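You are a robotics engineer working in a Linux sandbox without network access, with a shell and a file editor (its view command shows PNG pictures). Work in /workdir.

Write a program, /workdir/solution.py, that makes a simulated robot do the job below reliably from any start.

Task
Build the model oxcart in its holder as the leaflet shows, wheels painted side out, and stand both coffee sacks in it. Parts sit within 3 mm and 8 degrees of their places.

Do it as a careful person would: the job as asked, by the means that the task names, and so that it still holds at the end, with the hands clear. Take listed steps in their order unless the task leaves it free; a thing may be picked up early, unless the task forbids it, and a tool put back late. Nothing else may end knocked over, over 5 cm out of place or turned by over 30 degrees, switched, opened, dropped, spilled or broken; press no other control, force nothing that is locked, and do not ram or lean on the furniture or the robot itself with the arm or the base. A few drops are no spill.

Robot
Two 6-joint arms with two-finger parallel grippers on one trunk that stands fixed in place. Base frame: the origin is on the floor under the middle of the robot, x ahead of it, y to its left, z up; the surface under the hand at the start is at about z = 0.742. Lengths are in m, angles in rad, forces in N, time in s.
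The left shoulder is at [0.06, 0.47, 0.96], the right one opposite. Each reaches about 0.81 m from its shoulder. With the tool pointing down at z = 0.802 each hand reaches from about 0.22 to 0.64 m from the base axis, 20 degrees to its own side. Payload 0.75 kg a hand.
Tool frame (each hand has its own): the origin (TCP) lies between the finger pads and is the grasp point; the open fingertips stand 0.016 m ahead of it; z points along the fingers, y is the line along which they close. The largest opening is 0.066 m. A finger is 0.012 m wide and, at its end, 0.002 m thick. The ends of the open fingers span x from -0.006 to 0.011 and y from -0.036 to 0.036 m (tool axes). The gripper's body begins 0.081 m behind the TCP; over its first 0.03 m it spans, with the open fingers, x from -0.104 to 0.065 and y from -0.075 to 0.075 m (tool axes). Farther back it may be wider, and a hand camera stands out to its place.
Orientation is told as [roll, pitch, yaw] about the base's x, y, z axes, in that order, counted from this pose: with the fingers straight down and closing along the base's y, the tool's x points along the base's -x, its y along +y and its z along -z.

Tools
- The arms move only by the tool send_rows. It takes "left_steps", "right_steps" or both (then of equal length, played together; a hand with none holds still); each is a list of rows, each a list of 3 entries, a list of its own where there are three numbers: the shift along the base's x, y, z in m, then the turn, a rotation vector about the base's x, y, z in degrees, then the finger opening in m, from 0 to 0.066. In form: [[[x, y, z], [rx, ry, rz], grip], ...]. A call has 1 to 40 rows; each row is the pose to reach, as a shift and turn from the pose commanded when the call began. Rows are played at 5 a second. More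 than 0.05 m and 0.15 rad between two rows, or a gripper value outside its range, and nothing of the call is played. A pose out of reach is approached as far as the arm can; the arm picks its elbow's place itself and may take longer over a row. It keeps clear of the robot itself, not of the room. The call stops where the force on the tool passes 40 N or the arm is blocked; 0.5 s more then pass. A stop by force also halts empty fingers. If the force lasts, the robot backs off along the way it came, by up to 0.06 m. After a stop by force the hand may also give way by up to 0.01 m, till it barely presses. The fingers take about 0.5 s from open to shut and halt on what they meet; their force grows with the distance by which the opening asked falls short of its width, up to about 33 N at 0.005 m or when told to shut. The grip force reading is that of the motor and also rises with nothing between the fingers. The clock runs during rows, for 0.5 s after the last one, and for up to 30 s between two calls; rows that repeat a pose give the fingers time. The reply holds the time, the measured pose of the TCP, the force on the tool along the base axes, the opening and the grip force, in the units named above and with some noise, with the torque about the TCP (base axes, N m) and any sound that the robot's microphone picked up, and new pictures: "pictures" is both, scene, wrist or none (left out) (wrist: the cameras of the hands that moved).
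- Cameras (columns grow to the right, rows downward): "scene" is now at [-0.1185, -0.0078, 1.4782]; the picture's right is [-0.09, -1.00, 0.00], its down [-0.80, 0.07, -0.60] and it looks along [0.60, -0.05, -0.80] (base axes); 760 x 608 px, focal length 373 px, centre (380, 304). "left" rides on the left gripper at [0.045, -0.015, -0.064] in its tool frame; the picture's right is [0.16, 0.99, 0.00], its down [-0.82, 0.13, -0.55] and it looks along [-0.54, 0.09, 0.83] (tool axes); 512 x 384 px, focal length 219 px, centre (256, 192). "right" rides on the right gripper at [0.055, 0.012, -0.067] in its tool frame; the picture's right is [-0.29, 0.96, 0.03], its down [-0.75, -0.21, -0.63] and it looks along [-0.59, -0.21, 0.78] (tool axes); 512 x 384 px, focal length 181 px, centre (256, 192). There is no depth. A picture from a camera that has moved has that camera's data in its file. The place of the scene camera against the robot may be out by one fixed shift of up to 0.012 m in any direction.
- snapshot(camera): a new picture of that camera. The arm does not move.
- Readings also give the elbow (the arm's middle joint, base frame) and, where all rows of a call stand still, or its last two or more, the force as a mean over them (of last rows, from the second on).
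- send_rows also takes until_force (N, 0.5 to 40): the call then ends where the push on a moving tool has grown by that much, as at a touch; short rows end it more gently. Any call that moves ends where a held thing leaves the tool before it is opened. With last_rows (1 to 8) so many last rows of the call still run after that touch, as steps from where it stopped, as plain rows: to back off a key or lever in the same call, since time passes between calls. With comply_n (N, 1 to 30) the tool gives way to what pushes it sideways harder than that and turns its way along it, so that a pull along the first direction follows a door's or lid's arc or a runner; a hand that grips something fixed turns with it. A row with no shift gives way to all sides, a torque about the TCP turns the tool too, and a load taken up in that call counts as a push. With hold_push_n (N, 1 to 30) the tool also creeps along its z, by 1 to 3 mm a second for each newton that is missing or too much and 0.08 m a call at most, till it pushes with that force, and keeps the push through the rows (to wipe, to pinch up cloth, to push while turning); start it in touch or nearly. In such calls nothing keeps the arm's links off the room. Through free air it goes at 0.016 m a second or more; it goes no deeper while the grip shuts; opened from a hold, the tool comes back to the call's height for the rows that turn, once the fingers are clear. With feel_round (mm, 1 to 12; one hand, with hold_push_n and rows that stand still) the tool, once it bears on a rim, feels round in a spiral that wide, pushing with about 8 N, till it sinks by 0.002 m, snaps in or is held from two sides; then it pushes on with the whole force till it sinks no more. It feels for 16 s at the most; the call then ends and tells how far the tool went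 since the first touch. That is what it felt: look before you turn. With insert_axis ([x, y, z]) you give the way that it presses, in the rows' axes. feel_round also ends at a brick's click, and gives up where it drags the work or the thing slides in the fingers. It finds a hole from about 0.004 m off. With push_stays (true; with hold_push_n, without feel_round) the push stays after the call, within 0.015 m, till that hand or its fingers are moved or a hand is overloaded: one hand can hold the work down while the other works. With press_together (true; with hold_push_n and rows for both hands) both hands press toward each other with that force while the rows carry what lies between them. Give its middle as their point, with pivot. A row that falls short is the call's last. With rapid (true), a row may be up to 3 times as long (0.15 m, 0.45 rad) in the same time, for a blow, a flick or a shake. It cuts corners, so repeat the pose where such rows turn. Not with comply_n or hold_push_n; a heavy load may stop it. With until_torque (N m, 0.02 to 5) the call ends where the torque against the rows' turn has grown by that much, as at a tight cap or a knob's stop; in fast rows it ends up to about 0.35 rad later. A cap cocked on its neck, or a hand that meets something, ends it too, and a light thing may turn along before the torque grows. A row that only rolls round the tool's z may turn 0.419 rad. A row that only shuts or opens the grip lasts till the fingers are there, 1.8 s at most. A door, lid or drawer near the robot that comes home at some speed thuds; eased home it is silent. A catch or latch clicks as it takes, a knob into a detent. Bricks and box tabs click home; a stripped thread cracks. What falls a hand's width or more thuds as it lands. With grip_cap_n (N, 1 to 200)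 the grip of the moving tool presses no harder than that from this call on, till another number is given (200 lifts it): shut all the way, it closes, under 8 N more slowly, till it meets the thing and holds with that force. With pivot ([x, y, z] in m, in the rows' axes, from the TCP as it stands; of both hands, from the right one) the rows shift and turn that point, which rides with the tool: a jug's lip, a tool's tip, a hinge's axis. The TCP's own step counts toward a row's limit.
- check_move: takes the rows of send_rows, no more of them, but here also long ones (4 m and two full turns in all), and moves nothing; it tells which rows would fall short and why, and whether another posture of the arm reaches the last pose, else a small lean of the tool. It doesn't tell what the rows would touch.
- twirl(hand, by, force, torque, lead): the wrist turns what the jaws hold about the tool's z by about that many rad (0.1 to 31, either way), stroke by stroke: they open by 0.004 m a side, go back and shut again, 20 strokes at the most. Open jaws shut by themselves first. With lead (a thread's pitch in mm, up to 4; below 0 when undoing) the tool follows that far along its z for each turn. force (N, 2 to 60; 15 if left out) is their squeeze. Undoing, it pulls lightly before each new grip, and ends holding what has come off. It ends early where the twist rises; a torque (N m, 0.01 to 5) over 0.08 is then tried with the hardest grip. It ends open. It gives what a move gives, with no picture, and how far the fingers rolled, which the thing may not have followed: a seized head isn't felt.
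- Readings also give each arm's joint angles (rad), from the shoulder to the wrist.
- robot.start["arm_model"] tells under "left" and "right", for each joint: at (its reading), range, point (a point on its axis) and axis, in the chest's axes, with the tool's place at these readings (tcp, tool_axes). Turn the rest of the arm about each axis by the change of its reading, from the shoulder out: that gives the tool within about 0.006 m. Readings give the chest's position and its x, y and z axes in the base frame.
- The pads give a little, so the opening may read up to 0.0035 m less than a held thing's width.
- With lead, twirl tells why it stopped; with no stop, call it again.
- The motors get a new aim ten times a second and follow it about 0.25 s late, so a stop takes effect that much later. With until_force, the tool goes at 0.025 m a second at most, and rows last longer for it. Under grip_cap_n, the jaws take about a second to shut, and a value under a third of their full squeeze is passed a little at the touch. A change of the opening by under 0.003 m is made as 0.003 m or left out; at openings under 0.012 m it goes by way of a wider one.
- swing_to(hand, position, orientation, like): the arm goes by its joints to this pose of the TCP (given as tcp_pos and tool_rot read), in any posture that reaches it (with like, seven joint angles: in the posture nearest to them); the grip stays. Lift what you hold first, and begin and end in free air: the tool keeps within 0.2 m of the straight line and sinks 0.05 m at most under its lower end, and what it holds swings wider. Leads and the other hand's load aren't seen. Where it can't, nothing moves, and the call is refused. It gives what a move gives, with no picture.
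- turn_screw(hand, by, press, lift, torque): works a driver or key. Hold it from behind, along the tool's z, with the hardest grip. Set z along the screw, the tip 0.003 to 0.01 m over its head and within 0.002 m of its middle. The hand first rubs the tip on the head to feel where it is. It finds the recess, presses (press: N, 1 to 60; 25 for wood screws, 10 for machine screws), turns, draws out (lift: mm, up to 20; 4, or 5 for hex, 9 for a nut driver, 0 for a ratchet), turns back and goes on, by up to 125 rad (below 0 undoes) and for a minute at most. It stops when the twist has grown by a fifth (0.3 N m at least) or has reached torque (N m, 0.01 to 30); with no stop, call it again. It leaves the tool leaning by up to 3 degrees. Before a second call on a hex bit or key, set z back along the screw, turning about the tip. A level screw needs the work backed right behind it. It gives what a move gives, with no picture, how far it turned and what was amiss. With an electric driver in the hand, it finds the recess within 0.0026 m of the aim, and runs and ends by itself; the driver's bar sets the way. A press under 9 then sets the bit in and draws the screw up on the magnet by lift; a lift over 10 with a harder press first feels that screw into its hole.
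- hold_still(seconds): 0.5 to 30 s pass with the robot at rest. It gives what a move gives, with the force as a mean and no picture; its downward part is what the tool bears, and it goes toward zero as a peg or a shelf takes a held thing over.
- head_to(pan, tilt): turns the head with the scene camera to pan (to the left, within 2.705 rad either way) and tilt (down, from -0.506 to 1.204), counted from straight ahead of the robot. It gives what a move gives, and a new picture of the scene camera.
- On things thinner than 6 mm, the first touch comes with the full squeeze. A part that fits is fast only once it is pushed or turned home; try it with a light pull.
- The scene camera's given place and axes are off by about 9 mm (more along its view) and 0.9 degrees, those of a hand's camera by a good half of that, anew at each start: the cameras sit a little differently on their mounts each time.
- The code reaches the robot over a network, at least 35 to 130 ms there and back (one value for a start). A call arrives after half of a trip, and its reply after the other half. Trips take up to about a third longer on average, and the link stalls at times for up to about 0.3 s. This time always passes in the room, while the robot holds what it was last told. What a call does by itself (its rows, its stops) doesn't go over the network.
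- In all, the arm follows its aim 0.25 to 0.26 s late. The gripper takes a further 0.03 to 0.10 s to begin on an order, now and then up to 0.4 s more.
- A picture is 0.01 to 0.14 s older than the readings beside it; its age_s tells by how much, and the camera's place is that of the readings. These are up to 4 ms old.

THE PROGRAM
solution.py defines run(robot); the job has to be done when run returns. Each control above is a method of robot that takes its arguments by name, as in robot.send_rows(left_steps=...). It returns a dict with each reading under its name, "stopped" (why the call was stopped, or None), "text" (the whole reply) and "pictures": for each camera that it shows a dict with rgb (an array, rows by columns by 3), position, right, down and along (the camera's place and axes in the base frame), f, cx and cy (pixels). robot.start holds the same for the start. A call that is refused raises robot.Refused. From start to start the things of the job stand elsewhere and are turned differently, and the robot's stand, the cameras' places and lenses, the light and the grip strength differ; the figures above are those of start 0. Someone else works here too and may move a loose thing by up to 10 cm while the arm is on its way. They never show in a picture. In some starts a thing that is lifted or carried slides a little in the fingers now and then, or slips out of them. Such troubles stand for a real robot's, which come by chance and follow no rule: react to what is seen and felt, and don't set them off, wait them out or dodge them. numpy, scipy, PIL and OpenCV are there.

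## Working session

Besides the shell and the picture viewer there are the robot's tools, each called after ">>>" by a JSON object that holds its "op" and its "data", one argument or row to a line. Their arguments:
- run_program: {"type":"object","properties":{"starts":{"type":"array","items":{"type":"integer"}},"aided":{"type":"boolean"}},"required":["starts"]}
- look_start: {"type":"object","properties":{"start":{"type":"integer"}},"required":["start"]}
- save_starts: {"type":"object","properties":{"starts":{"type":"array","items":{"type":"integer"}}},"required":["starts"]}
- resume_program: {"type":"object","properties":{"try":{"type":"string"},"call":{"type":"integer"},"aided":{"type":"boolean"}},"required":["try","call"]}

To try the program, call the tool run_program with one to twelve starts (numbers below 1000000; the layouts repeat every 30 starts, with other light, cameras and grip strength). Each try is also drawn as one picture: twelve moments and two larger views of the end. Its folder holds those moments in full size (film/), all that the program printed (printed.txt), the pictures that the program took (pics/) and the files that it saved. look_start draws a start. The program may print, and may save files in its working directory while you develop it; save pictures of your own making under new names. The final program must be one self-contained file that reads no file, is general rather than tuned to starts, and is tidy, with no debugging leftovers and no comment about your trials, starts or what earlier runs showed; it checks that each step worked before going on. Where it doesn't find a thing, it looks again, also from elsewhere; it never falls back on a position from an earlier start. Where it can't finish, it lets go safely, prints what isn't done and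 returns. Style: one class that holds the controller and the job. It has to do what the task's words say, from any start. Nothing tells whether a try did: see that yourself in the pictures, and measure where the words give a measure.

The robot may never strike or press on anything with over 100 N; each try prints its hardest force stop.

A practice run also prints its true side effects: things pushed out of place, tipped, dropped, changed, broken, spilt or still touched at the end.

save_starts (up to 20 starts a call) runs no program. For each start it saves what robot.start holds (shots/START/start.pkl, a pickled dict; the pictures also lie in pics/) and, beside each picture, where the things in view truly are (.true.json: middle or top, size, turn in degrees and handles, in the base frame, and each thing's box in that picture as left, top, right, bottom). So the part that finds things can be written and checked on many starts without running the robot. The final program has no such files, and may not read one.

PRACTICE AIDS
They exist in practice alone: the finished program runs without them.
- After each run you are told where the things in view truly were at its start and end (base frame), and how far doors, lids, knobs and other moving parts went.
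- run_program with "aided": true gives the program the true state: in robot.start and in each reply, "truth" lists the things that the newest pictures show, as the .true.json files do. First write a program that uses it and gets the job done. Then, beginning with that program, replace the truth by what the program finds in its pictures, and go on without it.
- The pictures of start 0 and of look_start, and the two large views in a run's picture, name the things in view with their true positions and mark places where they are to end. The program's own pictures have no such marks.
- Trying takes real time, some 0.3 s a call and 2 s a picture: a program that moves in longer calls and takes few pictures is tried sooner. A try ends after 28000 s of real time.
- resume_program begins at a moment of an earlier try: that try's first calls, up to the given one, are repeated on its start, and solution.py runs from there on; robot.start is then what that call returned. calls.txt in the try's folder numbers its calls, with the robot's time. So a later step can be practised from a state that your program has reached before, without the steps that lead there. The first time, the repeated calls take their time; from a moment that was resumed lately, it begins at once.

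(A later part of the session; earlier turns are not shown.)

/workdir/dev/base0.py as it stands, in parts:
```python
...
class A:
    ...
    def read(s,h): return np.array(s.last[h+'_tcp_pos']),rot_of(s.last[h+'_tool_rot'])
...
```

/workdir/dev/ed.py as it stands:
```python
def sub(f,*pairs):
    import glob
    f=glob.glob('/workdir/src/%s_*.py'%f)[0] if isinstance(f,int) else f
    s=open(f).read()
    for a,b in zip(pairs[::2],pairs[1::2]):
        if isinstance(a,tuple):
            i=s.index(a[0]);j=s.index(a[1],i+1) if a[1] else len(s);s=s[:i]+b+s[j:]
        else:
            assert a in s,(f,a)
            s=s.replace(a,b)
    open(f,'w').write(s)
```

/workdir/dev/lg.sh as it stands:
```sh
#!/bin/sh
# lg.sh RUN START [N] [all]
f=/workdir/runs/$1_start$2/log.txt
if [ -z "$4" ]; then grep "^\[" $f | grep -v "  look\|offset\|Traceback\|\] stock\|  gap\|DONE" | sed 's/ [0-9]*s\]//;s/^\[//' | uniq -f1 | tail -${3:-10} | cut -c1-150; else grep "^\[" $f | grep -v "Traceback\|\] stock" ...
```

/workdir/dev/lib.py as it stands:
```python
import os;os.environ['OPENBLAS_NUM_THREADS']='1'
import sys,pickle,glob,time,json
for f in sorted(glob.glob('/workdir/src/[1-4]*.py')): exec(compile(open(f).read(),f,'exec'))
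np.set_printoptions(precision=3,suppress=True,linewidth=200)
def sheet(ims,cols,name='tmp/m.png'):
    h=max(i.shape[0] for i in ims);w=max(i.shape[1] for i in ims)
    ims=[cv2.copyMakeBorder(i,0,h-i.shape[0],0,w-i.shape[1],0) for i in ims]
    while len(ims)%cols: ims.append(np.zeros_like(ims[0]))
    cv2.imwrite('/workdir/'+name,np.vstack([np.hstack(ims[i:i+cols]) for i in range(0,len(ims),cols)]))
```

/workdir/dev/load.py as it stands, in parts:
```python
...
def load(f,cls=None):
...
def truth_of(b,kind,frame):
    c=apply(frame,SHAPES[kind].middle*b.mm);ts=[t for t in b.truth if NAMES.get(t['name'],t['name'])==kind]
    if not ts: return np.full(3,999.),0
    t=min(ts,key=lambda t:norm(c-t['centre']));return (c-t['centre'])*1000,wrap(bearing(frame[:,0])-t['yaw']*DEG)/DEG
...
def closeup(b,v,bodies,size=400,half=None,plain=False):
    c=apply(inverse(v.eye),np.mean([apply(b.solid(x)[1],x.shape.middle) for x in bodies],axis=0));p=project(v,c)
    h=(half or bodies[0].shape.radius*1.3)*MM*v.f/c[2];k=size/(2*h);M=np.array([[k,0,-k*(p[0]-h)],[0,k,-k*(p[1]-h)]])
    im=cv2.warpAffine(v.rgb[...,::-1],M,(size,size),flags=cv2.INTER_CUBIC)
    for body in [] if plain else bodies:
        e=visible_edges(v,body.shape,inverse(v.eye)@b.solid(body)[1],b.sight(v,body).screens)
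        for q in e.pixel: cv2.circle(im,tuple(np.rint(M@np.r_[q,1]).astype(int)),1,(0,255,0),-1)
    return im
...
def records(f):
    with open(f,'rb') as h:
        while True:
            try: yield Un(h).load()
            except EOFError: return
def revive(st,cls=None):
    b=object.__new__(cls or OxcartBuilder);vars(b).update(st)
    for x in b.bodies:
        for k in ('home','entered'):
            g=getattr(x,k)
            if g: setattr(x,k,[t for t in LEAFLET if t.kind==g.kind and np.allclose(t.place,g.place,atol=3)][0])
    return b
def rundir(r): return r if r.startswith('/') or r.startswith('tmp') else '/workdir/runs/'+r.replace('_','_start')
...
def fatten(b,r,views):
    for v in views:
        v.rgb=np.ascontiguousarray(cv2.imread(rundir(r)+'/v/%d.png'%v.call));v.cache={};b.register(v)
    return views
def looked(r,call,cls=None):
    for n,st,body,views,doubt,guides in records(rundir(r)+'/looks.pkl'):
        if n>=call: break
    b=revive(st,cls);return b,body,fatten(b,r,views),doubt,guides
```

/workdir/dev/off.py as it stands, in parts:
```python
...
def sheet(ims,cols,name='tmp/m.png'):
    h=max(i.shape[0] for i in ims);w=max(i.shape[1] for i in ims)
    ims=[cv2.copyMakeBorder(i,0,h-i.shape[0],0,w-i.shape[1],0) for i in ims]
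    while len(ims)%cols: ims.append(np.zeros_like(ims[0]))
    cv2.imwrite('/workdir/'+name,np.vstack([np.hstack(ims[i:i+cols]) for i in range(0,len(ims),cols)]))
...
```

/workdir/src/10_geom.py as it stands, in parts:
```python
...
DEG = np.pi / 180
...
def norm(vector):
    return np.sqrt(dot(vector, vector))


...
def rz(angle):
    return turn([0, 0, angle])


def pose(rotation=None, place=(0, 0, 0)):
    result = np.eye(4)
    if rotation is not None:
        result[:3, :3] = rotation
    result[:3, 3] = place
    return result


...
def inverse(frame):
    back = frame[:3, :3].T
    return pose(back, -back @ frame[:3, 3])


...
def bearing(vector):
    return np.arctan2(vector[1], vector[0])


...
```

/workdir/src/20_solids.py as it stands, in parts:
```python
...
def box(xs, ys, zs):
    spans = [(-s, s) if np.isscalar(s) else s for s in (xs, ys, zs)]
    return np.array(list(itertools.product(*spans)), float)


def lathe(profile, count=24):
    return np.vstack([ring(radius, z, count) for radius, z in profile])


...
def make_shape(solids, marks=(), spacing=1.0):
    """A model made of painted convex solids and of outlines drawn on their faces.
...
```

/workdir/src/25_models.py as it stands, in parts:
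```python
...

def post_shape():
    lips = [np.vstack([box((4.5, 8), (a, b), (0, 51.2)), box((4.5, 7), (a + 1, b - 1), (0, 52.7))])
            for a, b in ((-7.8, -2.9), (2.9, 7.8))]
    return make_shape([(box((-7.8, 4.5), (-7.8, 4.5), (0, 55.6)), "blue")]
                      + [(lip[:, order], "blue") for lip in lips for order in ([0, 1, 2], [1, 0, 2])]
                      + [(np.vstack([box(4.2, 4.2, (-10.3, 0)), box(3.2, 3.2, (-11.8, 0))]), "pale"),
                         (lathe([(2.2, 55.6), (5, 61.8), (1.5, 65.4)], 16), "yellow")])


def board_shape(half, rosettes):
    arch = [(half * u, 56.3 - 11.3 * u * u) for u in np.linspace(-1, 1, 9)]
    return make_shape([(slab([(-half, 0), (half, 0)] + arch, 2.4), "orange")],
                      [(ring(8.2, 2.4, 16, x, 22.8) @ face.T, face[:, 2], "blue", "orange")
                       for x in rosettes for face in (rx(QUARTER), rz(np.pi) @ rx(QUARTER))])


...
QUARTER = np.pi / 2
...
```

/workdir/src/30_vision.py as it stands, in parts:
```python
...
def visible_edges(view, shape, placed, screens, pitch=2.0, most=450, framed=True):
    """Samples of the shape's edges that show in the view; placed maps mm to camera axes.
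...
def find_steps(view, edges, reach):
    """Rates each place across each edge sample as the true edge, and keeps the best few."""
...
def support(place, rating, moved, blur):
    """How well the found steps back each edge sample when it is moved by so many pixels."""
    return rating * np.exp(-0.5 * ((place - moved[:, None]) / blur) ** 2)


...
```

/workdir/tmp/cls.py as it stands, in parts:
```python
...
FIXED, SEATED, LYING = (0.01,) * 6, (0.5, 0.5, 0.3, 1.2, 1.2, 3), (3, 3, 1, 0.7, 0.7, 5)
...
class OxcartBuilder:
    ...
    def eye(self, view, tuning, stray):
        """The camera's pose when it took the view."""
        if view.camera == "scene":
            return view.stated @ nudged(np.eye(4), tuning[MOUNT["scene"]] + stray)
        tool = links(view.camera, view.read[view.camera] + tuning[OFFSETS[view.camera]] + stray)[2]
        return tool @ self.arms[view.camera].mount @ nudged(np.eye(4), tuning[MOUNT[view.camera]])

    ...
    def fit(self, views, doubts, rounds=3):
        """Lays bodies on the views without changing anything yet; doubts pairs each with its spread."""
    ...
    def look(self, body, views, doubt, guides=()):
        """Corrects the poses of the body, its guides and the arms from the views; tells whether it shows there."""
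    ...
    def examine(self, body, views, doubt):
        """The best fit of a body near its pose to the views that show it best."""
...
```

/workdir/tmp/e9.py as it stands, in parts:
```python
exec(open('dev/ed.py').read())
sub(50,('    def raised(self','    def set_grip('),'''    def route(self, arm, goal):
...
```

View /workdir/tmp/m.png

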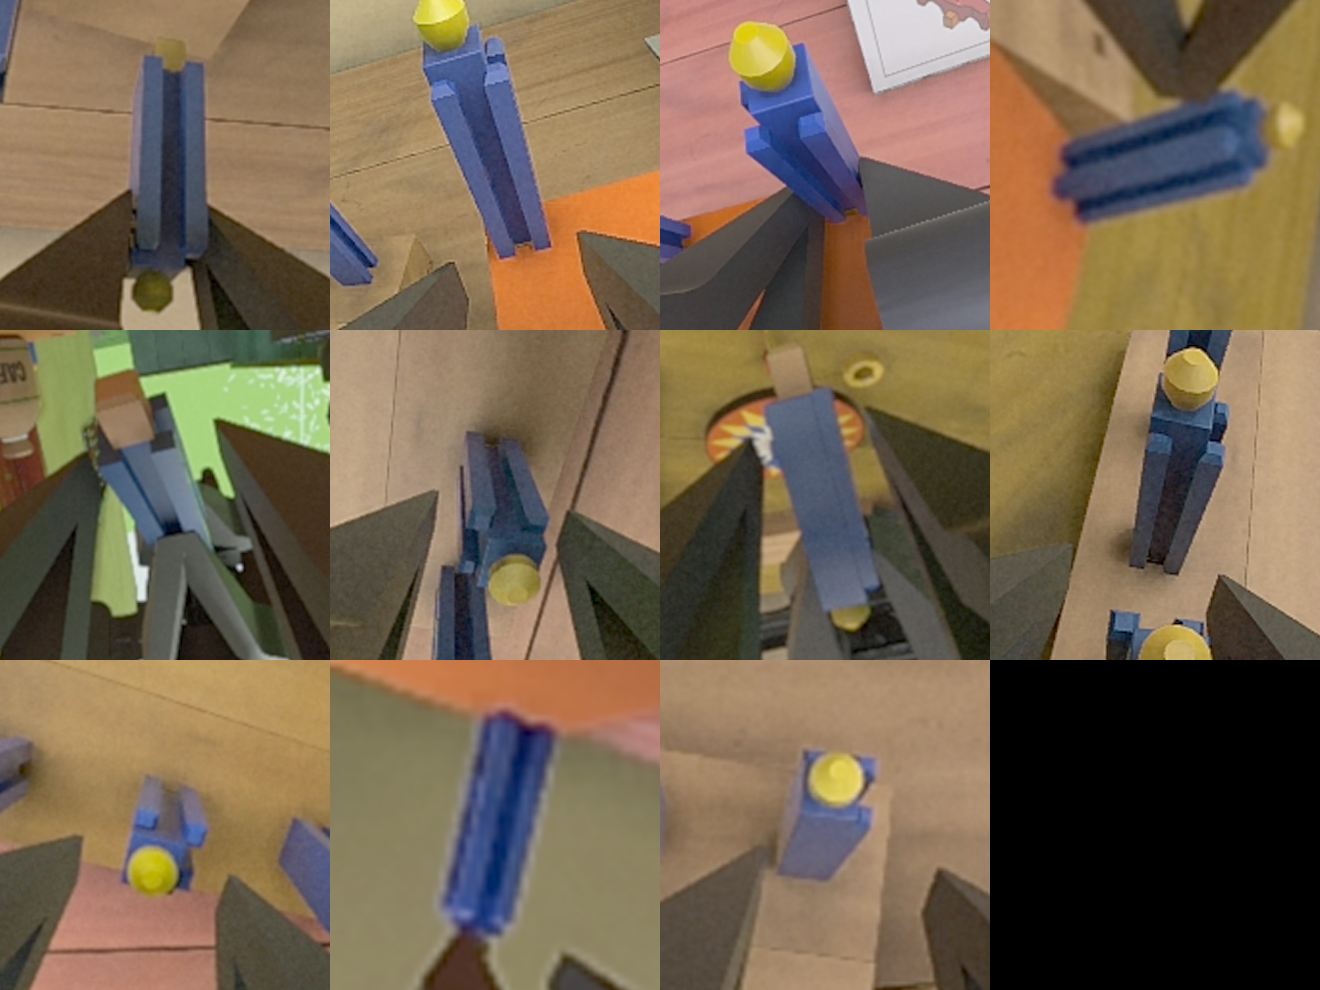

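```bash
cd /workdir; cat > dev/refit.py <<'E'
# shape refinement: refit(kind, make(params), params, cases) with cases = [(b, body, views)]
def refit(make,P,cases,iters=4,free=None,spread=1.0):
    names=free or list(P)
    for it in range(iters):
        sh=make(P);ds=[]
        for k in names:
            s2=make({**P,k:P[k]+.02});d=(s2.corners-sh.corners)/.02
            D=np.zeros_like(sh.at)
            for i,(p,a) in enumerate(zip(sh.at,sh.along)):
                rel=sh.corners-p;u=rel@a;on=np.flatnonzero(norm(rel-u[:,None]*a)<1e-3)
                lo=[j for j in on if u[j]<0];hi=[j for j in on if u[j]>0]
                if lo and hi:
                    j=max(lo,key=lambda j:u[j]);l=min(hi,key=lambda j:u[j]);w=-u[j]/(u[l]-u[j]);D[i]=(1-w)*d[j]+w*d[l]
            ds.append(D)
        ds=np.array(ds);A=np.eye(len(names))/spread**2;g=np.zeros(len(names));sc=[]
        for b,body,views in cases:
            body.shape=sh;r=b.fit(views,[(body,(2,2,2,3,3,5)),(b.cart,FIXED)]);body.pose=r.frames[0];sc.append(r.score)
            for s,v in r.strays: s[:]=v
            for s in r.own:
                if s.score<.45 or s.count<60: continue
                e=visible_edges(s.view,sh,s.placed,s.screens);find_steps(s.view,e,5)
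                L=e.lever.reshape(-1,3,4)[:,:,3]@s.placed[:3,:3];at=sh.at[e.index]
                J=np.einsum('ni,kni->nk',L,ds[:,e.index]);Q=np.c_[L*.5,np.cross(at-sh.core,L)*.02]
                w=support(e.place,e.rating,np.zeros(len(L)),2. if it<iters/2 else 1.2);w/=w.sum(1,keepdims=True)+.15;y=(w*e.place).sum(1)/4;w=w.sum(1)/4
                K=np.linalg.inv(Q.T@(Q*w[:,None])+np.eye(6));C=J.T@(Q*w[:,None])
                A+=J.T@(J*w[:,None])-C@K@C.T;g+=J.T@y-C@K@(Q.T@y)
        for k,x in zip(names,np.linalg.solve(A,g)): P[k]+=x*1.3
        print(round(np.mean(sc),3),round(np.min(sc),2),{k:round(float(x),2) for k,x in P.items()},flush=True)
    print('sd',np.sqrt(np.diag(np.linalg.inv(A))))
E
cat > tmp/x.py <<'E'
exec(open('dev/load.py').read());exec(open('dev/refit.py').read())
cases=[]
for r,cs in (('020_17',(88,104,116,130)),('020_18',(228,246,274,288)),('020_19',(83,95,101,137,215,221)),('020_27',(72,80,104,116,149,161)),('020_26',(83,97))):
    for c in cs: cases.append(looked(r,c)[:3])
def make(P):
    p=Record(**P)
    lips=[np.vstack([box((p.c-.3,p.d),(p.g,p.c),(0,p.h)),box((p.c-.3,p.d),(p.g2,p.c),(0,p.h2))])*[1,k,1] for k in (1,-1)]
    return make_shape([(box(p.c,p.c,(0,p.H)),'blue')]+[(l[:,o],'blue') for l in lips for o in ([0,1,2],[1,0,2])]+[(np.vstack([box(p.p,p.p,(p.z1,0)),box(p.p2,p.p2,(p.z2,0))]),'pale'),(lathe([(p.r0,p.H),(p.r1,p.k1),(p.r2,p.k2)],16),'yellow')])
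P=dict(c=6.2,d=9.5,g=2.9,g2=4.2,h=50,h2=52.7,H=55.6,p=4.2,p2=3.2,z1=-10.3,z2=-11.8,r0=2.2,r1=5,k1=61.8,r2=1.5,k2=65.4)
refit(make,P,cases,8)
sheet([np.uint8(255*(closeup(b,vs[-1],[x],330,half=42)/255.)**.6) for b,x,vs in [cases[i] for i in (1,5,12,15,17,13)]],3)
E
python tmp/x.py; python - <<'E'
import json,glob
for f in sorted(glob.glob('/workdir/shots/*/pics/*scene*.true.json'))[:4]:
    d=json.load(open(f));d=d if isinstance(d,list) else d['things']
    print([(t['name'][:6],t['size']) for t in {t['name']:t for t in d}.values() if 'post' in t['name'] or 'board' in t['name'] or 'wheel' in t['name']])
E
```

```text
0.54 0.43 {'c': 6.25, 'd': 9.39, 'g': 2.8, 'g2': 4.32, 'h': 49.22, 'h2': 52.04, 'H': 55.41, 'p': 4.15, 'p2': 3.43, 'z1': -10.12, 'z2': -11.64, 'r0': 2.83, 'r1': 5.14, 'k1': 61.44, 'r2': 1.81, 'k2': 64.73}
0.546 0.44 {'c': 6.35, 'd': 9.32, 'g': 2.69, 'g2': 4.38, 'h': 48.86, 'h2': 51.54, 'H': 55.19, 'p': 4.18, 'p2': 3.47, 'z1': -10.06, 'z2': -11.61, 'r0': 3.21, 'r1': 5.15, 'k1': 61.15, 'r2': 1.8, 'k2': 64.46}
0.553 0.45 {'c': 6.4, 'd': 9.3, 'g': 2.63, 'g2': 4.44, 'h': 48.87, 'h2': 51.16, 'H': 54.95, 'p': 4.11, 'p2': 3.6, 'z1': -10.3, 'z2': -11.56, 'r0': 3.4, 'r1': 5.16, 'k1': 60.9, 'r2': 1.91, 'k2': 64.14}
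0.567 0.46 {'c': 6.49, 'd': 9.25, 'g': 2.6, 'g2': 4.52, 'h': 48.75, 'h2': 50.81, 'H': 54.79, 'p': 4.15, 'p2': 3.88, 'z1': -10.35, 'z2': -11.52, 'r0': 3.49, 'r1': 5.18, 'k1': 60.67, 'r2': 1.9, 'k2': 63.92}
0.569 0.46 {'c': 6.54, 'd': 9.3, 'g': 2.62, 'g2': 4.7, 'h': 48.78, 'h2': 50.68, 'H': 54.72, 'p': 4.11, 'p2': 4.03, 'z1': -10.36, 'z2': -11.53, 'r0': 3.66, 'r1': 5.13, 'k1': 60.58, 'r2': 1.85, 'k2': 63.91}
0.564 0.46 {'c': 6.62, 'd': 9.31, 'g': 2.68, 'g2': 4.79, 'h': 48.85, 'h2': 50.6, 'H': 54.68, 'p': 4.09, 'p2': 4.04, 'z1': -10.3, 'z2': -11.5, 'r0': 3.77, 'r1': 5.12, 'k1': 60.51, 'r2': 1.84, 'k2': 63.85}
0.562 0.46 {'c': 6.66, 'd': 9.3, 'g': 2.68, 'g2': 4.92, 'h': 48.89, 'h2': 50.5, 'H': 54.63, 'p': 4.1, 'p2': 4.1, 'z1': -10.25, 'z2': -11.48, 'r0': 3.82, 'r1': 5.12, 'k1': 60.48, 'r2': 1.8, 'k2': 63.85}
0.563 0.47 {'c': 6.69, 'd': 9.3, 'g': 2.67, 'g2': 4.86, 'h': 48.87, 'h2': 50.43, 'H': 54.62, 'p': 4.1, 'p2': 4.09, 'z1': -10.25, 'z2': -11.49, 'r0': 3.82, 'r1': 5.12, 'k1': 60.46, 'r2': 1.84, 'k2': 63.76}
sd [0.03 0.04 0.04 0.33 0.19 0.13 0.11 1.   0.06 1.   0.14 0.12 0.04 0.11 0.25 0.19]
[('painte', [0.114, 0.114, 0.025]), ('groove', [0.017, 0.017, 0.08]), ('side b', [0.115, 0.005, 0.059]), ('end bo', [0.069, 0.005, 0.059])]
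[('painte', [0.102, 0.102, 0.022]), ('groove', [0.015, 0.015, 0.072]), ('side b', [0.103, 0.005, 0.053]), ('end bo', [0.062, 0.005, 0.053])]
[('painte', [0.107, 0.107, 0.023]), ('groove', [0.016, 0.016, 0.075]), ('side b', [0.108, 0.005, 0.056]), ('end bo', [0.065, 0.005, 0.056])]
[('painte', [0.107, 0.107, 0.023]), ('groove', [0.016, 0.016, 0.075]), ('side b', [0.107, 0.005, 0.055]), ('end bo', [0.065, 0.005, 0.055])]
```

View /workdir/tmp/m.png

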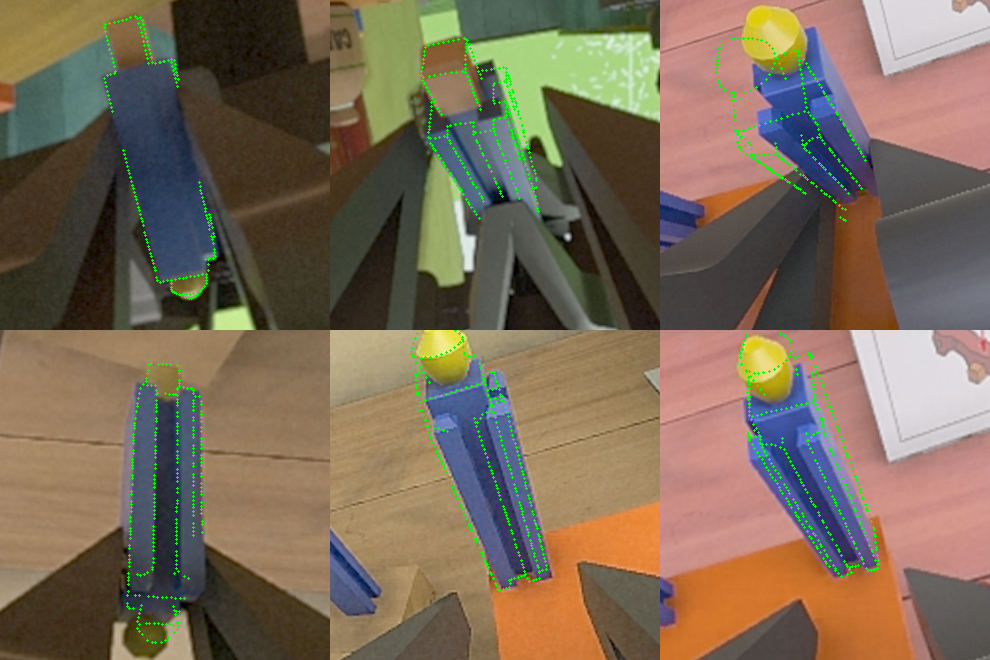

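```bash
cd /workdir; python - <<'E'
s=open('tmp/x.py').read();i=s.index('def make');j=s.index('refit(make')
s=s[:i]+'''def make(P):
    p=Record(**P)
    side=np.vstack([box((p.c-.3,p.d),(-p.o,-p.g),(0,p.h)),box((p.c-.3,p.d),(-p.o,-p.g2),(0,p.h2))])
    corner=np.vstack([box((p.g,p.d),(p.g,p.d),(0,p.h)),box((p.g2,p.d),(p.g2,p.d),(0,p.h2))])
    return make_shape([(box((-p.o,p.c),(-p.o,p.c),(0,p.H)),'blue'),(side,'blue'),(side[:,[1,0,2]],'blue'),(corner,'blue'),(np.vstack([box(p.p,p.p,(p.z1,0)),box(p.p2,p.p2,(p.z2,0))]),'pale'),(lathe([(p.r0,p.H),(p.r1,p.k1),(p.r2,p.k2)],16)+[p.kx,p.kx,0],'yellow')])
P=dict(c=4.5,o=7.9,d=7.9,g=2.9,g2=4.2,h=49,h2=51,H=55.6,p=4.2,p2=3.4,z1=-10.3,z2=-11.8,r0=3.2,r1=5.4,k1=60.8,r2=1.8,k2=65.,kx=-1.65)
'''+s[j:]
open('tmp/x.py','w').write(s.replace('cases,8','cases,6'))
E
python tmp/x.py
```

```text
0.69 0.52 {'c': 4.3, 'o': 7.81, 'd': 7.9, 'g': 2.76, 'g2': 3.82, 'h': 49.65, 'h2': 51.07, 'H': 55.46, 'p': 4.33, 'p2': 3.49, 'z1': -10.03, 'z2': -11.72, 'r0': 3.42, 'r1': 5.22, 'k1': 60.88, 'r2': 2.05, 'k2': 64.5, 'kx': -1.89}
0.709 0.53 {'c': 4.22, 'o': 7.79, 'd': 7.89, 'g': 2.74, 'g2': 3.54, 'h': 49.91, 'h2': 51.03, 'H': 55.32, 'p': 4.22, 'p2': 3.59, 'z1': -10.15, 'z2': -11.66, 'r0': 3.58, 'r1': 5.13, 'k1': 60.99, 'r2': 1.96, 'k2': 64.32, 'kx': -1.9}
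0.714 0.53 {'c': 4.18, 'o': 7.77, 'd': 7.87, 'g': 2.73, 'g2': 3.36, 'h': 50.0, 'h2': 50.97, 'H': 55.2, 'p': 4.21, 'p2': 3.64, 'z1': -10.07, 'z2': -11.62, 'r0': 3.65, 'r1': 5.08, 'k1': 61.05, 'r2': 1.93, 'k2': 64.19, 'kx': -1.9}
0.716 0.53 {'c': 4.09, 'o': 7.82, 'd': 7.93, 'g': 2.84, 'g2': 3.24, 'h': 50.33, 'h2': 50.82, 'H': 55.12, 'p': 4.2, 'p2': 3.49, 'z1': -10.16, 'z2': -11.68, 'r0': 3.77, 'r1': 5.05, 'k1': 61.15, 'r2': 1.98, 'k2': 64.21, 'kx': -1.91}
0.721 0.54 {'c': 4.04, 'o': 7.85, 'd': 7.93, 'g': 2.84, 'g2': 2.67, 'h': 50.31, 'h2': 50.75, 'H': 55.16, 'p': 4.22, 'p2': 3.42, 'z1': -10.13, 'z2': -11.75, 'r0': 3.79, 'r1': 5.04, 'k1': 61.21, 'r2': 1.98, 'k2': 64.28, 'kx': -1.92}
0.719 0.54 {'c': 4.03, 'o': 7.85, 'd': 7.92, 'g': 2.84, 'g2': 2.85, 'h': 50.31, 'h2': 50.78, 'H': 55.18, 'p': 4.21, 'p2': 3.37, 'z1': -10.27, 'z2': -11.8, 'r0': 3.8, 'r1': 5.04, 'k1': 61.25, 'r2': 1.99, 'k2': 64.3, 'kx': -1.93}
sd [0.06 0.04 0.04 1.   0.03 1.   0.11 0.11 0.05 0.15 0.39 0.13 0.1  0.04 0.11 0.27 0.2  0.05]
```

View /workdir/tmp/m.png

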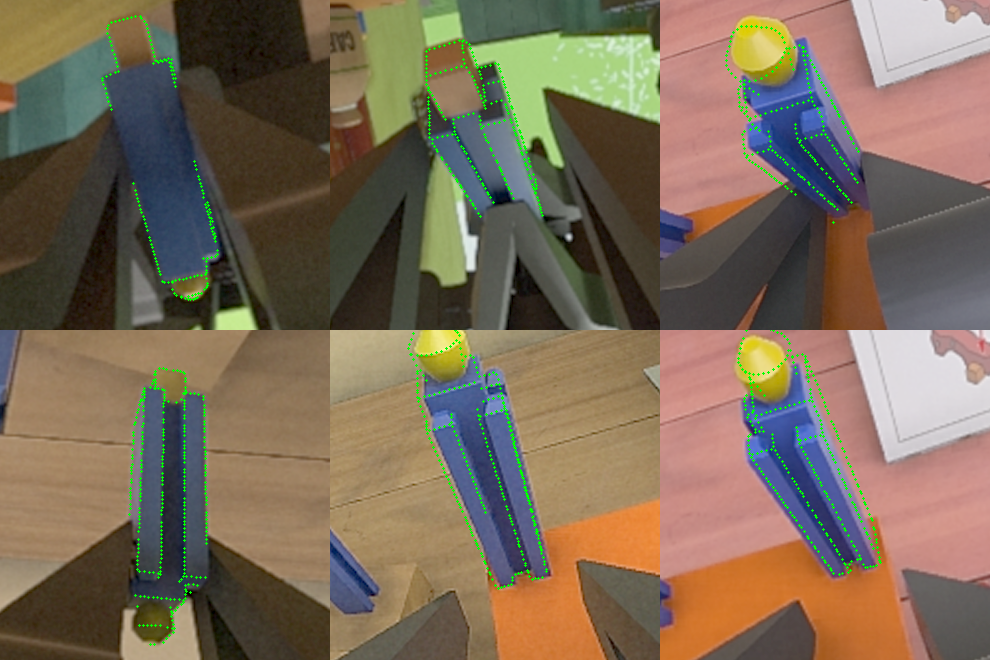

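```bash
cd /workdir; cat > tmp/y.py <<'E'
exec(open('dev/load.py').read())
ims=[]
for r,c in (('020_27',116),('020_19',215),('020_19',221)):
    b,x,vs=looked(r,c)[:3];v=vs[-1];x.shape=Record(**{**vars(x.shape),'middle':np.array([0,0,52.])})
    ims.append(np.uint8(255*(closeup(b,v,[x],380,half=18,plain=True)/255.)**.55))
sheet(ims,3)
E
python tmp/y.py;  dev/lg.sh 020 18 109 157 | cut -c1-140; dev/lg.sh 020 21 250 271| cut -c1-140;
```

```text
109 look pin 0.82/0.53 lP61:0.8 lC0:0.0 d [-0.0 -0.0 -0.1 0.2 2.9 -0.3] w [0.0 0.0 0.0]
109 PLAN 15 pin  fL-65 [463.1 349.9 769.5]
115 look pin 0.64/0.41 rP51:0.5 rC288:0.8 rY350:0.9 lP61:0.8 lC286:0.8 lY158:0.8 d [0.0 0.2 -0.2 0.3 0.2 -0.4] w [1.6 2.2 -1.1]
118 look pin 0.63/0.40 lP58:0.7 lC232:0.8 lY158:0.8 rP53:0.5 rC266:0.8 rY351:0.9 d [-0.1 -0.0 0.0 0.1 1.9 -0.1] w [-0.1 0.2 0.1]
119 offset [14.6 1.0 0.3]
121 look pin 0.69/0.46 lP36:0.8 lC175:0.8 lY115:0.6 rP44:0.6 rC267:0.8 rY345:0.9 d [-0.2 0.0 0.2 0.0 0.9 -0.0] w [0.1 -0.3 -0.1]
121 offset [14.6 1.0 0.9]
122 offset [2.3 2.5 0.3]
123 offset [2.3 2.9 1.2]
124 offset [2.1 3.3 1.2]
128 look pin 0.93/0.58 lP28:0.9 lC272:0.8 rP41:1.0 rC289:0.7 d [-0.9 1.1 -1.7 -0.5 1.5 -0.3] w [-0.9 1.1 -1.7]
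128 offset [0.4 2.5 2.0]
128 TROUBLE the pin isn't in its place
128 PLAN 15 pin  pL59>fL57 [325.0 12.9 810.1]
132 look pin 0.87/0.59 lP51:0.9 lC184:0.9 d [0.5 1.7 0.4 0.1 -0.4 0.7] w [0.5 1.7 0.4]
134 look pin 0.83/0.51 lP40:0.8 lC183:0.9 lP40:0.8 lC195:0.9 d [-0.3 -0.4 -0.6 -0.2 -0.2 1.1] w [-0.3 -0.4 -0.6]
137 look pin 0.81/0.49 lP38:0.8 lC182:0.9 lP39:0.8 lC195:0.9 lP43:0.8 lC196:0.9 d [-0.4 -0.6 -0.8 -0.3 -0.3 -14.0] w [-0.4 -0.6 -0.8]
138 gap 14.8 of 11.16
140 look pin 0.78/0.51 lP63:0.8 lC144:0.8 d [0.1 -0.0 -0.2 -0.1 0.1 0.0] w [-0.7 0.1 0.3]
140 PLAN 15 pin  fL57 [325.0 16.0 845.1]
146 look pin 0.62/0.37 rP63:0.5 rC260:0.6 rY309:0.1 lP63:0.7 lC151:0.9 lY101:0.2 d [-1.0 0.7 3.6 -28.9 1.9 19.7] w [-0.8 -2.6 -2.3]
149 look pin 0.65/0.41 lP66:0.8 lC184:0.9 lY127:0.2 rP53:0.6 rC267:0.7 rY311:0.1 d [-0.8 -0.2 -0.5 -25.0 -5.4 18.3] w [0.5 1.1 0.1]
150 offset [13.7 0.5 0.1]
152 look pin 0.70/0.45 lP61:0.7 lC199:0.9 lY154:0.3 rP45:0.7 rC276:0.7 rY279:0.3 d [0.0 -0.1 -0.3 0.0 -0.3 0.2] w [0.4 0.7 -0.5]
152 offset [13.2 1.4 0.7]
153 offset [0.7 1.0 0.1]
157 look pin 0.85/0.54 lP39:0.8 lC181:0.9 rP34:0.9 rC285:0.8 d [-1.0 -0.6 -0.2 -1.9 1.1 0.9] w [-1.0 -0.6 -0.2]
157 offset [0.5 1.7 2.3]
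157 DONE pin
157 PLAN 16 sack  pR33>fR33 [509.3 -401.1 732.9]
250 look sack 0.90/0.51 rS110:0.9 rC354:0.7 d [-0.0 0.0 -0.1 -0.1 -0.0 0.3] w [0.1 0.1 0.1]
250 PLAN 17 sack  fR11 [390.7 -244.8 774.0]
258 look sack 0.90/0.63 lS178:0.9 lC278:0.8 lS159:0.9 lC145:1.0 rS104:1.0 rC250:0.9 d [0.5 5.4 0.7 -3.6 0.3 -5.6] w [5.3 -1.3 -0.7]
261 look sack 0.90/0.62 rS105:1.0 rC257:0.9 lS148:0.9 lC143:1.0 rS105:0.9 rC239:0.9 d [-0.1 0.0 -0.0 -0.0 -0.1 -0.0] w [-0.1 -0.0 0.1]
262 offset [50.2 0.8 0.3]
264 look sack 0.94/0.62 lS134:0.9 lC140:1.0 rS101:1.0 rC235:0.9 d [-0.0 0.2 0.4 -0.6 0.4 -0.3] w [0.2 0.3 0.5]
264 offset [50.8 0.8 0.6]
265 offset [1.3 1.1 0.2]
266 offset [1.4 2.5 0.6]
267 offset [1.3 3.6 1.2]
271 look sack 0.90/0.61 lS129:0.9 lC140:1.0 rS121:0.9 rC277:0.9 d [-0.4 -1.0 -0.1 -0.6 0.6 0.6] w [-0.4 -1.0 -0.1]
271 offset [1.2 2.8 0.4]
271 TROUBLE the sack isn't in its place
271 PLAN 17 sack  pR22>fR22 [490.4 -56.4 821.7]
```

View /workdir/tmp/m.png

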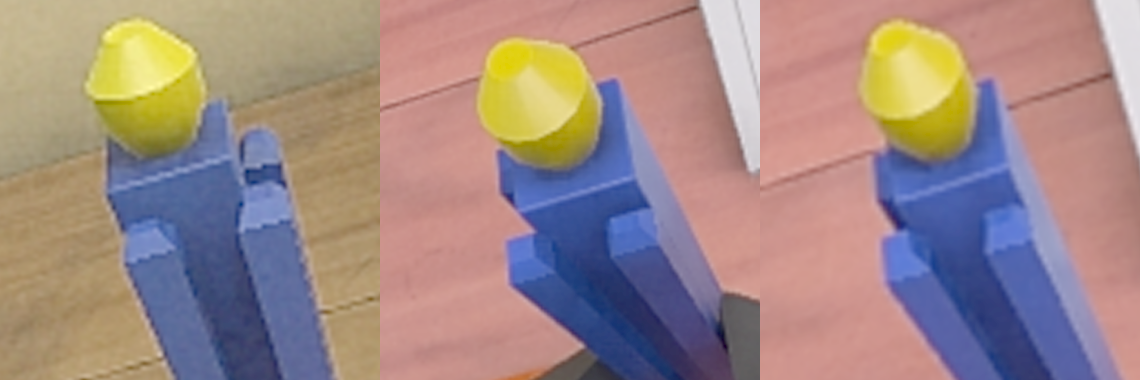

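```bash
cd /workdir; cat > tmp/e.py <<'E'
exec(open('dev/ed.py').read())
sub(25,('def post_shape','def board_shape'),'''def post_shape():
    rails = [np.vstack([box((a, 7.9), (b, c), (0, 50)), box((a + 1.1, 6.8), (b + 1.1, c - 1.1), (0, 51.2))])
             for a, b, c in ((3, -7.9, -2.85), (2.85, 2.85, 7.9))]
    return make_shape([(points, "blue") for points in (box((-7.9, 4.1), (-7.9, 4.1), (0, 55.2)), rails[0][:, [1, 0, 2]], *rails)]
                      + [(np.vstack([box(4.2, 4.2, (-10.3, 0)), box(3.3, 3.3, (-11.8, 0))]), "pale"),
                         (lathe([(2.6, 55.2), (4.3, 57.7), (5.05, 61.1), (1.9, 64.7)], 16) - [1.9, 1.9, 0], "yellow")])


''')
E
python tmp/e.py; cat > tmp/y.py <<'E'
exec(open('dev/load.py').read())
ims=[]
for r,cs in (('020_18',(96,128,157)),('020_21',(95,128,163,205)),('020_28',(95,130,163,198))):
  for c in cs:
    b,x,vs,d,g=looked(r,c);b.look(x,vs,d,g);P=inverse(b.cart.pose)@x.pose;print(r,c,x.kind,P[:3,3]/b.mm,P[:3,2]/DEG,round(bearing(P[:,0])/DEG,1))
for r,c,k in (('020_18',87,-1),('020_18',87,-2),('020_18',90,-1),('020_21',86,-1),('020_28',86,-1),('020_28',130,-1),('020_18',128,-1),('020_21',128,0)):
    b,x,vs,d,g=looked(r,c);b.look(x,vs,d,g);v=vs[k];cart=Record(**vars(b.cart));cart.shape=Record(**{**vars(cart.shape),'middle':np.array([-182,0,-14.])});b.bodies[1]=cart
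    ims.append(np.uint8(255*(closeup(b,v,[cart,x],320,half=30)/255.)**.7))
sheet(ims,4)
E
python tmp/y.py
```

```text
020_18 96 yoke [-181.63   -0.53  -20.71] [-0.77  0.39 57.29] 90.1
020_18 128 pin [-182.66   -1.82   -4.95] [ 0.98  1.77 57.26] -0.6
020_18 157 pin [-182.32   -0.93   -4.8 ] [ 0.82  2.12 57.25] -65.3
020_21 95 yoke [-180.85   -1.08  -20.32] [-0.68 -0.05 57.29] 90.1
020_21 128 pin [-181.86   -1.48   -4.96] [ 0.12  2.33 57.25] -15.4
020_21 163 pin [-182.15   -1.29   -4.63] [ 0.91  3.43 57.19] -14.3
020_21 205 pin [-182.2     0.55   -4.6 ] [-0.22 -0.12 57.3 ] -16.5
020_28 95 yoke [-180.43   -0.25  -21.08] [-1.58  0.01 57.27] -89.8
020_28 130 pin [-182.29    0.35    5.89] [-7.43  7.83 56.27] -20.8
020_28 163 pin [-180.64   -6.54    5.32] [-1.51 -7.11 56.83] 35.3
020_28 198 pin [-182.35   -0.71   -4.67] [ 0.97  0.09 57.29] 43.1
```

View /workdir/tmp/m.png

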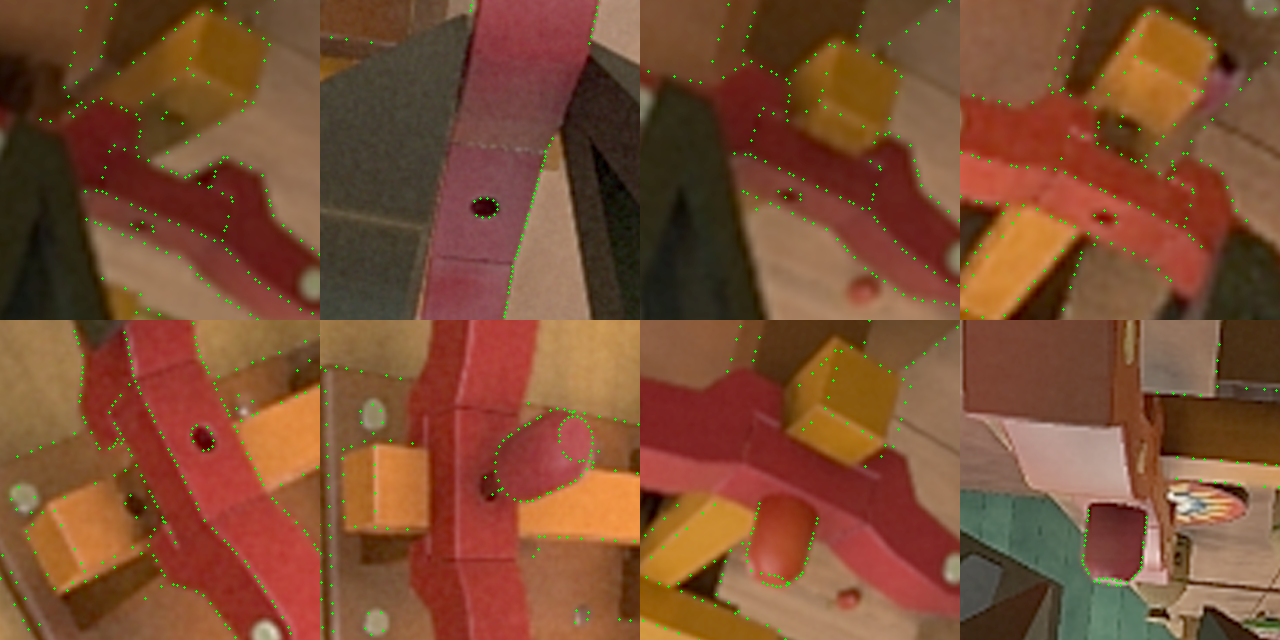

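```bash
cd /workdir; dev/lg.sh 020 19 131 160 | cut -c1-130; awk '$1>=138&&$1<=158' runs/020_start19/moves.txt | grep " r " | cut -c1-75; cat > tmp/y.py <<'E'
exec(open('dev/load.py').read())
for n in (17,18,19,21,26,27,28,29):
    r=f'020_{n}';st,views=next(records(rundir(r)+'/stock.pkl'));b=revive(st);fatten(b,r,views)
    b.truth=[t for v in views for t in v.truth or []];out=''
    for x in b.bodies:
        if x.kind=='post':
            e=truth_of(b,'post',x.pose)[1];p=x.pose@pose(rz(-round(e/90)*QUARTER));s=[]
            for k in range(4):
                x.pose=p@pose(rz(k*QUARTER));s.append(b.examine(x,views,(1,1,.5,1,1,3)).backing)
            x.pose=p;out+=' %4d %s'%(e,np.round(np.array(s)*100).astype(int))
    print(n,out)
for r,c in (('020_17',70),('020_17',135),('020_18',292),('020_19',227),('020_26',102),('020_27',166),('020_29',70)):
    b,x,vs,d,g=looked(r,c);b.truth=vs[-1].truth;e=truth_of(b,'post',x.pose)[1];p=x.pose@pose(rz(-round(e/90)*QUARTER));s=[]
    for k in range(4):
        x.pose=p@pose(rz(k*QUARTER));f=b.fit(vs,[(x,d),(b.cart,FIXED)]);s+=[f.backing,f.score]
    print(r,round(e),np.round(np.array(s)*100).astype(int).reshape(4,2).T.tolist())
E
python tmp/y.py
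```

```text
131 look post 0.70/0.42 lP171:0.6 lC0:0.0 rP286:0.8 rC0:0.0 d [-0.0 0.0 -0.0 -0.0 -0.0 -0.0] w [-0.4 0.4 0.4]
131 PLAN 7 post  fR66 [244.2 1.2 833.2]
140 look post 0.68/0.37 lP82:0.6 lC298:0.7 lP175:0.6 lC108:0.8 rP270:0.8 rC0:0.0 d [-0.2 -0.2 1.0 -0.7 -0.0 0.4] w [0.5 1.2 -1.3]
143 look post 0.68/0.37 rP273:0.8 rC0:0.0 lP188:0.5 lC144:0.8 rP273:0.8 rC0:0.0 d [-0.0 0.1 -0.2 0.0 -0.1 -0.0] w [0.1 0.3 0.0]
144 offset [12.1 2.3 0.9]
147 look post 0.66/0.36 lP176:0.5 lC154:0.8 rP272:0.8 rC1:0.0 d [-0.1 0.0 -0.1 0.0 -0.1 0.0] w [0.1 0.5 0.8]
148 offset [12.5 1.3 0.8]
151 look post 0.66/0.36 lP179:0.5 lC138:0.8 rP276:0.8 rC0:0.0 d [0.1 0.0 -0.1 0.0 0.2 0.1] w [0.1 -0.4 -0.0]
152 offset [14.4 2.7 1.2]
155 look post 0.66/0.36 lP178:0.5 lC155:0.8 rP275:0.8 rC0:0.0 d [0.0 -0.0 0.1 0.0 0.0 0.0] w [0.1 0.4 0.3]
156 offset [13.9 2.2 0.9]
141 r pos 0.012 True go [0.0, -3.8, -9.0] err [1.1, 0.7, 1.7] q [-0.8, 1.7,
144 r pos 0.003 False go [-1.2, -1.0, -13.0] err [0.9, 1.5, 5.8] q [0.5, -5
145 r pos 0.012 False go [-0.9, -1.5, 5.5] err [-0.9, -1.2, -8.1] q [-0.6, 
148 r pos 0.003 False go [0.8, 0.8, -3.9] err [0.2, 0.9, 6.2] q [-0.5, -12.
149 r pos 0.012 False go [-0.2, -0.9, 5.0] err [-0.4, 0.7, -1.8] q [0.2, 2.
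152 r pos 0.003 False go [0.4, -0.2, -9.4] err [1.4, 1.4, 7.8] q [-0.9, -10
153 r pos 0.012 False go [-1.4, -1.4, 3.4] err [-0.9, -1.2, -6.9] q [-1.7, 
156 r pos 0.003 False go [0.8, 0.8, -4.7] err [1.3, 1.1, 7.4] q [-0.9, -10.
157 r pos 0.012 False go [-1.3, -1.1, 3.8] err [-1.1, -1.1, -8.6] q [-0.7, 
17     1 [31 25 20 23]   90 [36 27 27 35]    0 [34 23 23 34]    0 [32 26 25 32]
18     0 [34 30 26 28]    0 [31 26 27 31]    0 [37 26 24 30]    0 [39 29 24 36]
19    -1 [35 28 26 35]   -1 [35 29 28 35]   -2 [34 27 24 29]   -1 [44 30 30 39]
21    -1 [37 36 26 27]   -1 [39 28 21 27]    0 [37 29 27 34]    0 [38 30 30 39]
26   110 [18 17 19 23]   -2 [28 25 22 25]   -6 [26 25 19 23]  -10 [29 23 22 26]
27     0 [31 24 23 35]    0 [33 25 27 35]  -17 [38 32 31 35]    1 [45 44 33 36]
28    -1 [33 27 27 33]   -2 [35 28 27 32]   -4 [36 32 30 32]   -1 [37 33 30 31]
29     0 [31 23 21 29]    0 [38 26 24 33]    0 [40 27 25 38]    0 [35 26 21 31]
020_17 0 [[36, 39, 22, 22], [72, 74, 48, 48]]
020_17 92 [[35, 35, 27, 21], [64, 59, 47, 44]]
020_18 0 [[35, 29, 28, 30], [58, 44, 42, 46]]
020_19 0 [[43, 30, 19, 32], [65, 46, 35, 49]]
020_26 110 [[28, 19, 13, 21], [54, 32, 29, 38]]
020_27 0 [[32, 17, 24, 21], [56, 39, 39, 34]]
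020_29 1 [[27, 25, 25, 21], [51, 44, 43, 36]]
```

```bash
cd /workdir; awk '$1>=141&&$1<=158' runs/020_start19/moves.txt | grep " r " | sed 's/, / /g'; grep -n "^ *14[45] " runs/020_start19/calls.txt
```

```text
141 r pos 0.012 True go [0.0 -3.8 -9.0] err [1.1 0.7 1.7] q [-0.8 1.7 -11.5 15.6 0.1 -13.6] lag [-2.2 -39.1 16.5 -23.9 -7.2 21.8] 001001
144 r pos 0.003 False go [-1.2 -1.0 -13.0] err [0.9 1.5 5.8] q [0.5 -5.4 -2.7 -8.8 -0.0 11.0] lag [0.8 -8.6 -6.8 -4.7 -7.1 2.0] 110001
145 r pos 0.012 False go [-0.9 -1.5 5.5] err [-0.9 -1.2 -8.1] q [-0.6 9.6 5.5 -7.4 -3.0 13.4] lag [2.0 -47.6 3.5 3.8 1.0 -9.9] 101110
148 r pos 0.003 False go [0.8 0.8 -3.9] err [0.2 0.9 6.2] q [-0.5 -12.7 8.3 -9.1 -5.8 12.0] lag [1.8 -1.3 -17.9 -4.4 -1.4 0.9] 110001
149 r pos 0.012 False go [-0.2 -0.9 5.0] err [-0.4 0.7 -1.8] q [0.2 2.1 3.2 -10.1 -4.9 14.2] lag [1.1 -40.1 -12.7 6.4 2.9 -10.8] 100110
152 r pos 0.003 False go [0.4 -0.2 -9.4] err [1.4 1.4 7.8] q [-0.9 -10.2 2.7 -18.5 -4.4 20.5] lag [2.3 -3.9 -12.2 5.0 -2.7 -7.6] 110001
153 r pos 0.012 False go [-1.4 -1.4 3.4] err [-0.9 -1.2 -6.9] q [-1.7 4.4 14.2 -19.7 -9.2 24.2] lag [3.0 -42.4 -5.2 16.0 7.1 -20.7] 101110
156 r pos 0.003 False go [0.8 0.8 -4.7] err [1.3 1.1 7.4] q [-0.9 -10.0 2.1 -13.4 -3.2 9.9] lag [2.2 -4.1 -11.7 -0.1 -3.9 3.0] 110001
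157 r pos 0.012 False go [-1.3 -1.1 3.8] err [-1.1 -1.1 -8.6] q [-0.7 9.3 7.7 -9.9 -5.1 16.2] lag [2.0 -47.3 1.4 6.3 3.1 -12.8] 101110
144:144 339.4 s send_rows
145:145 340.7 s send_rows
```

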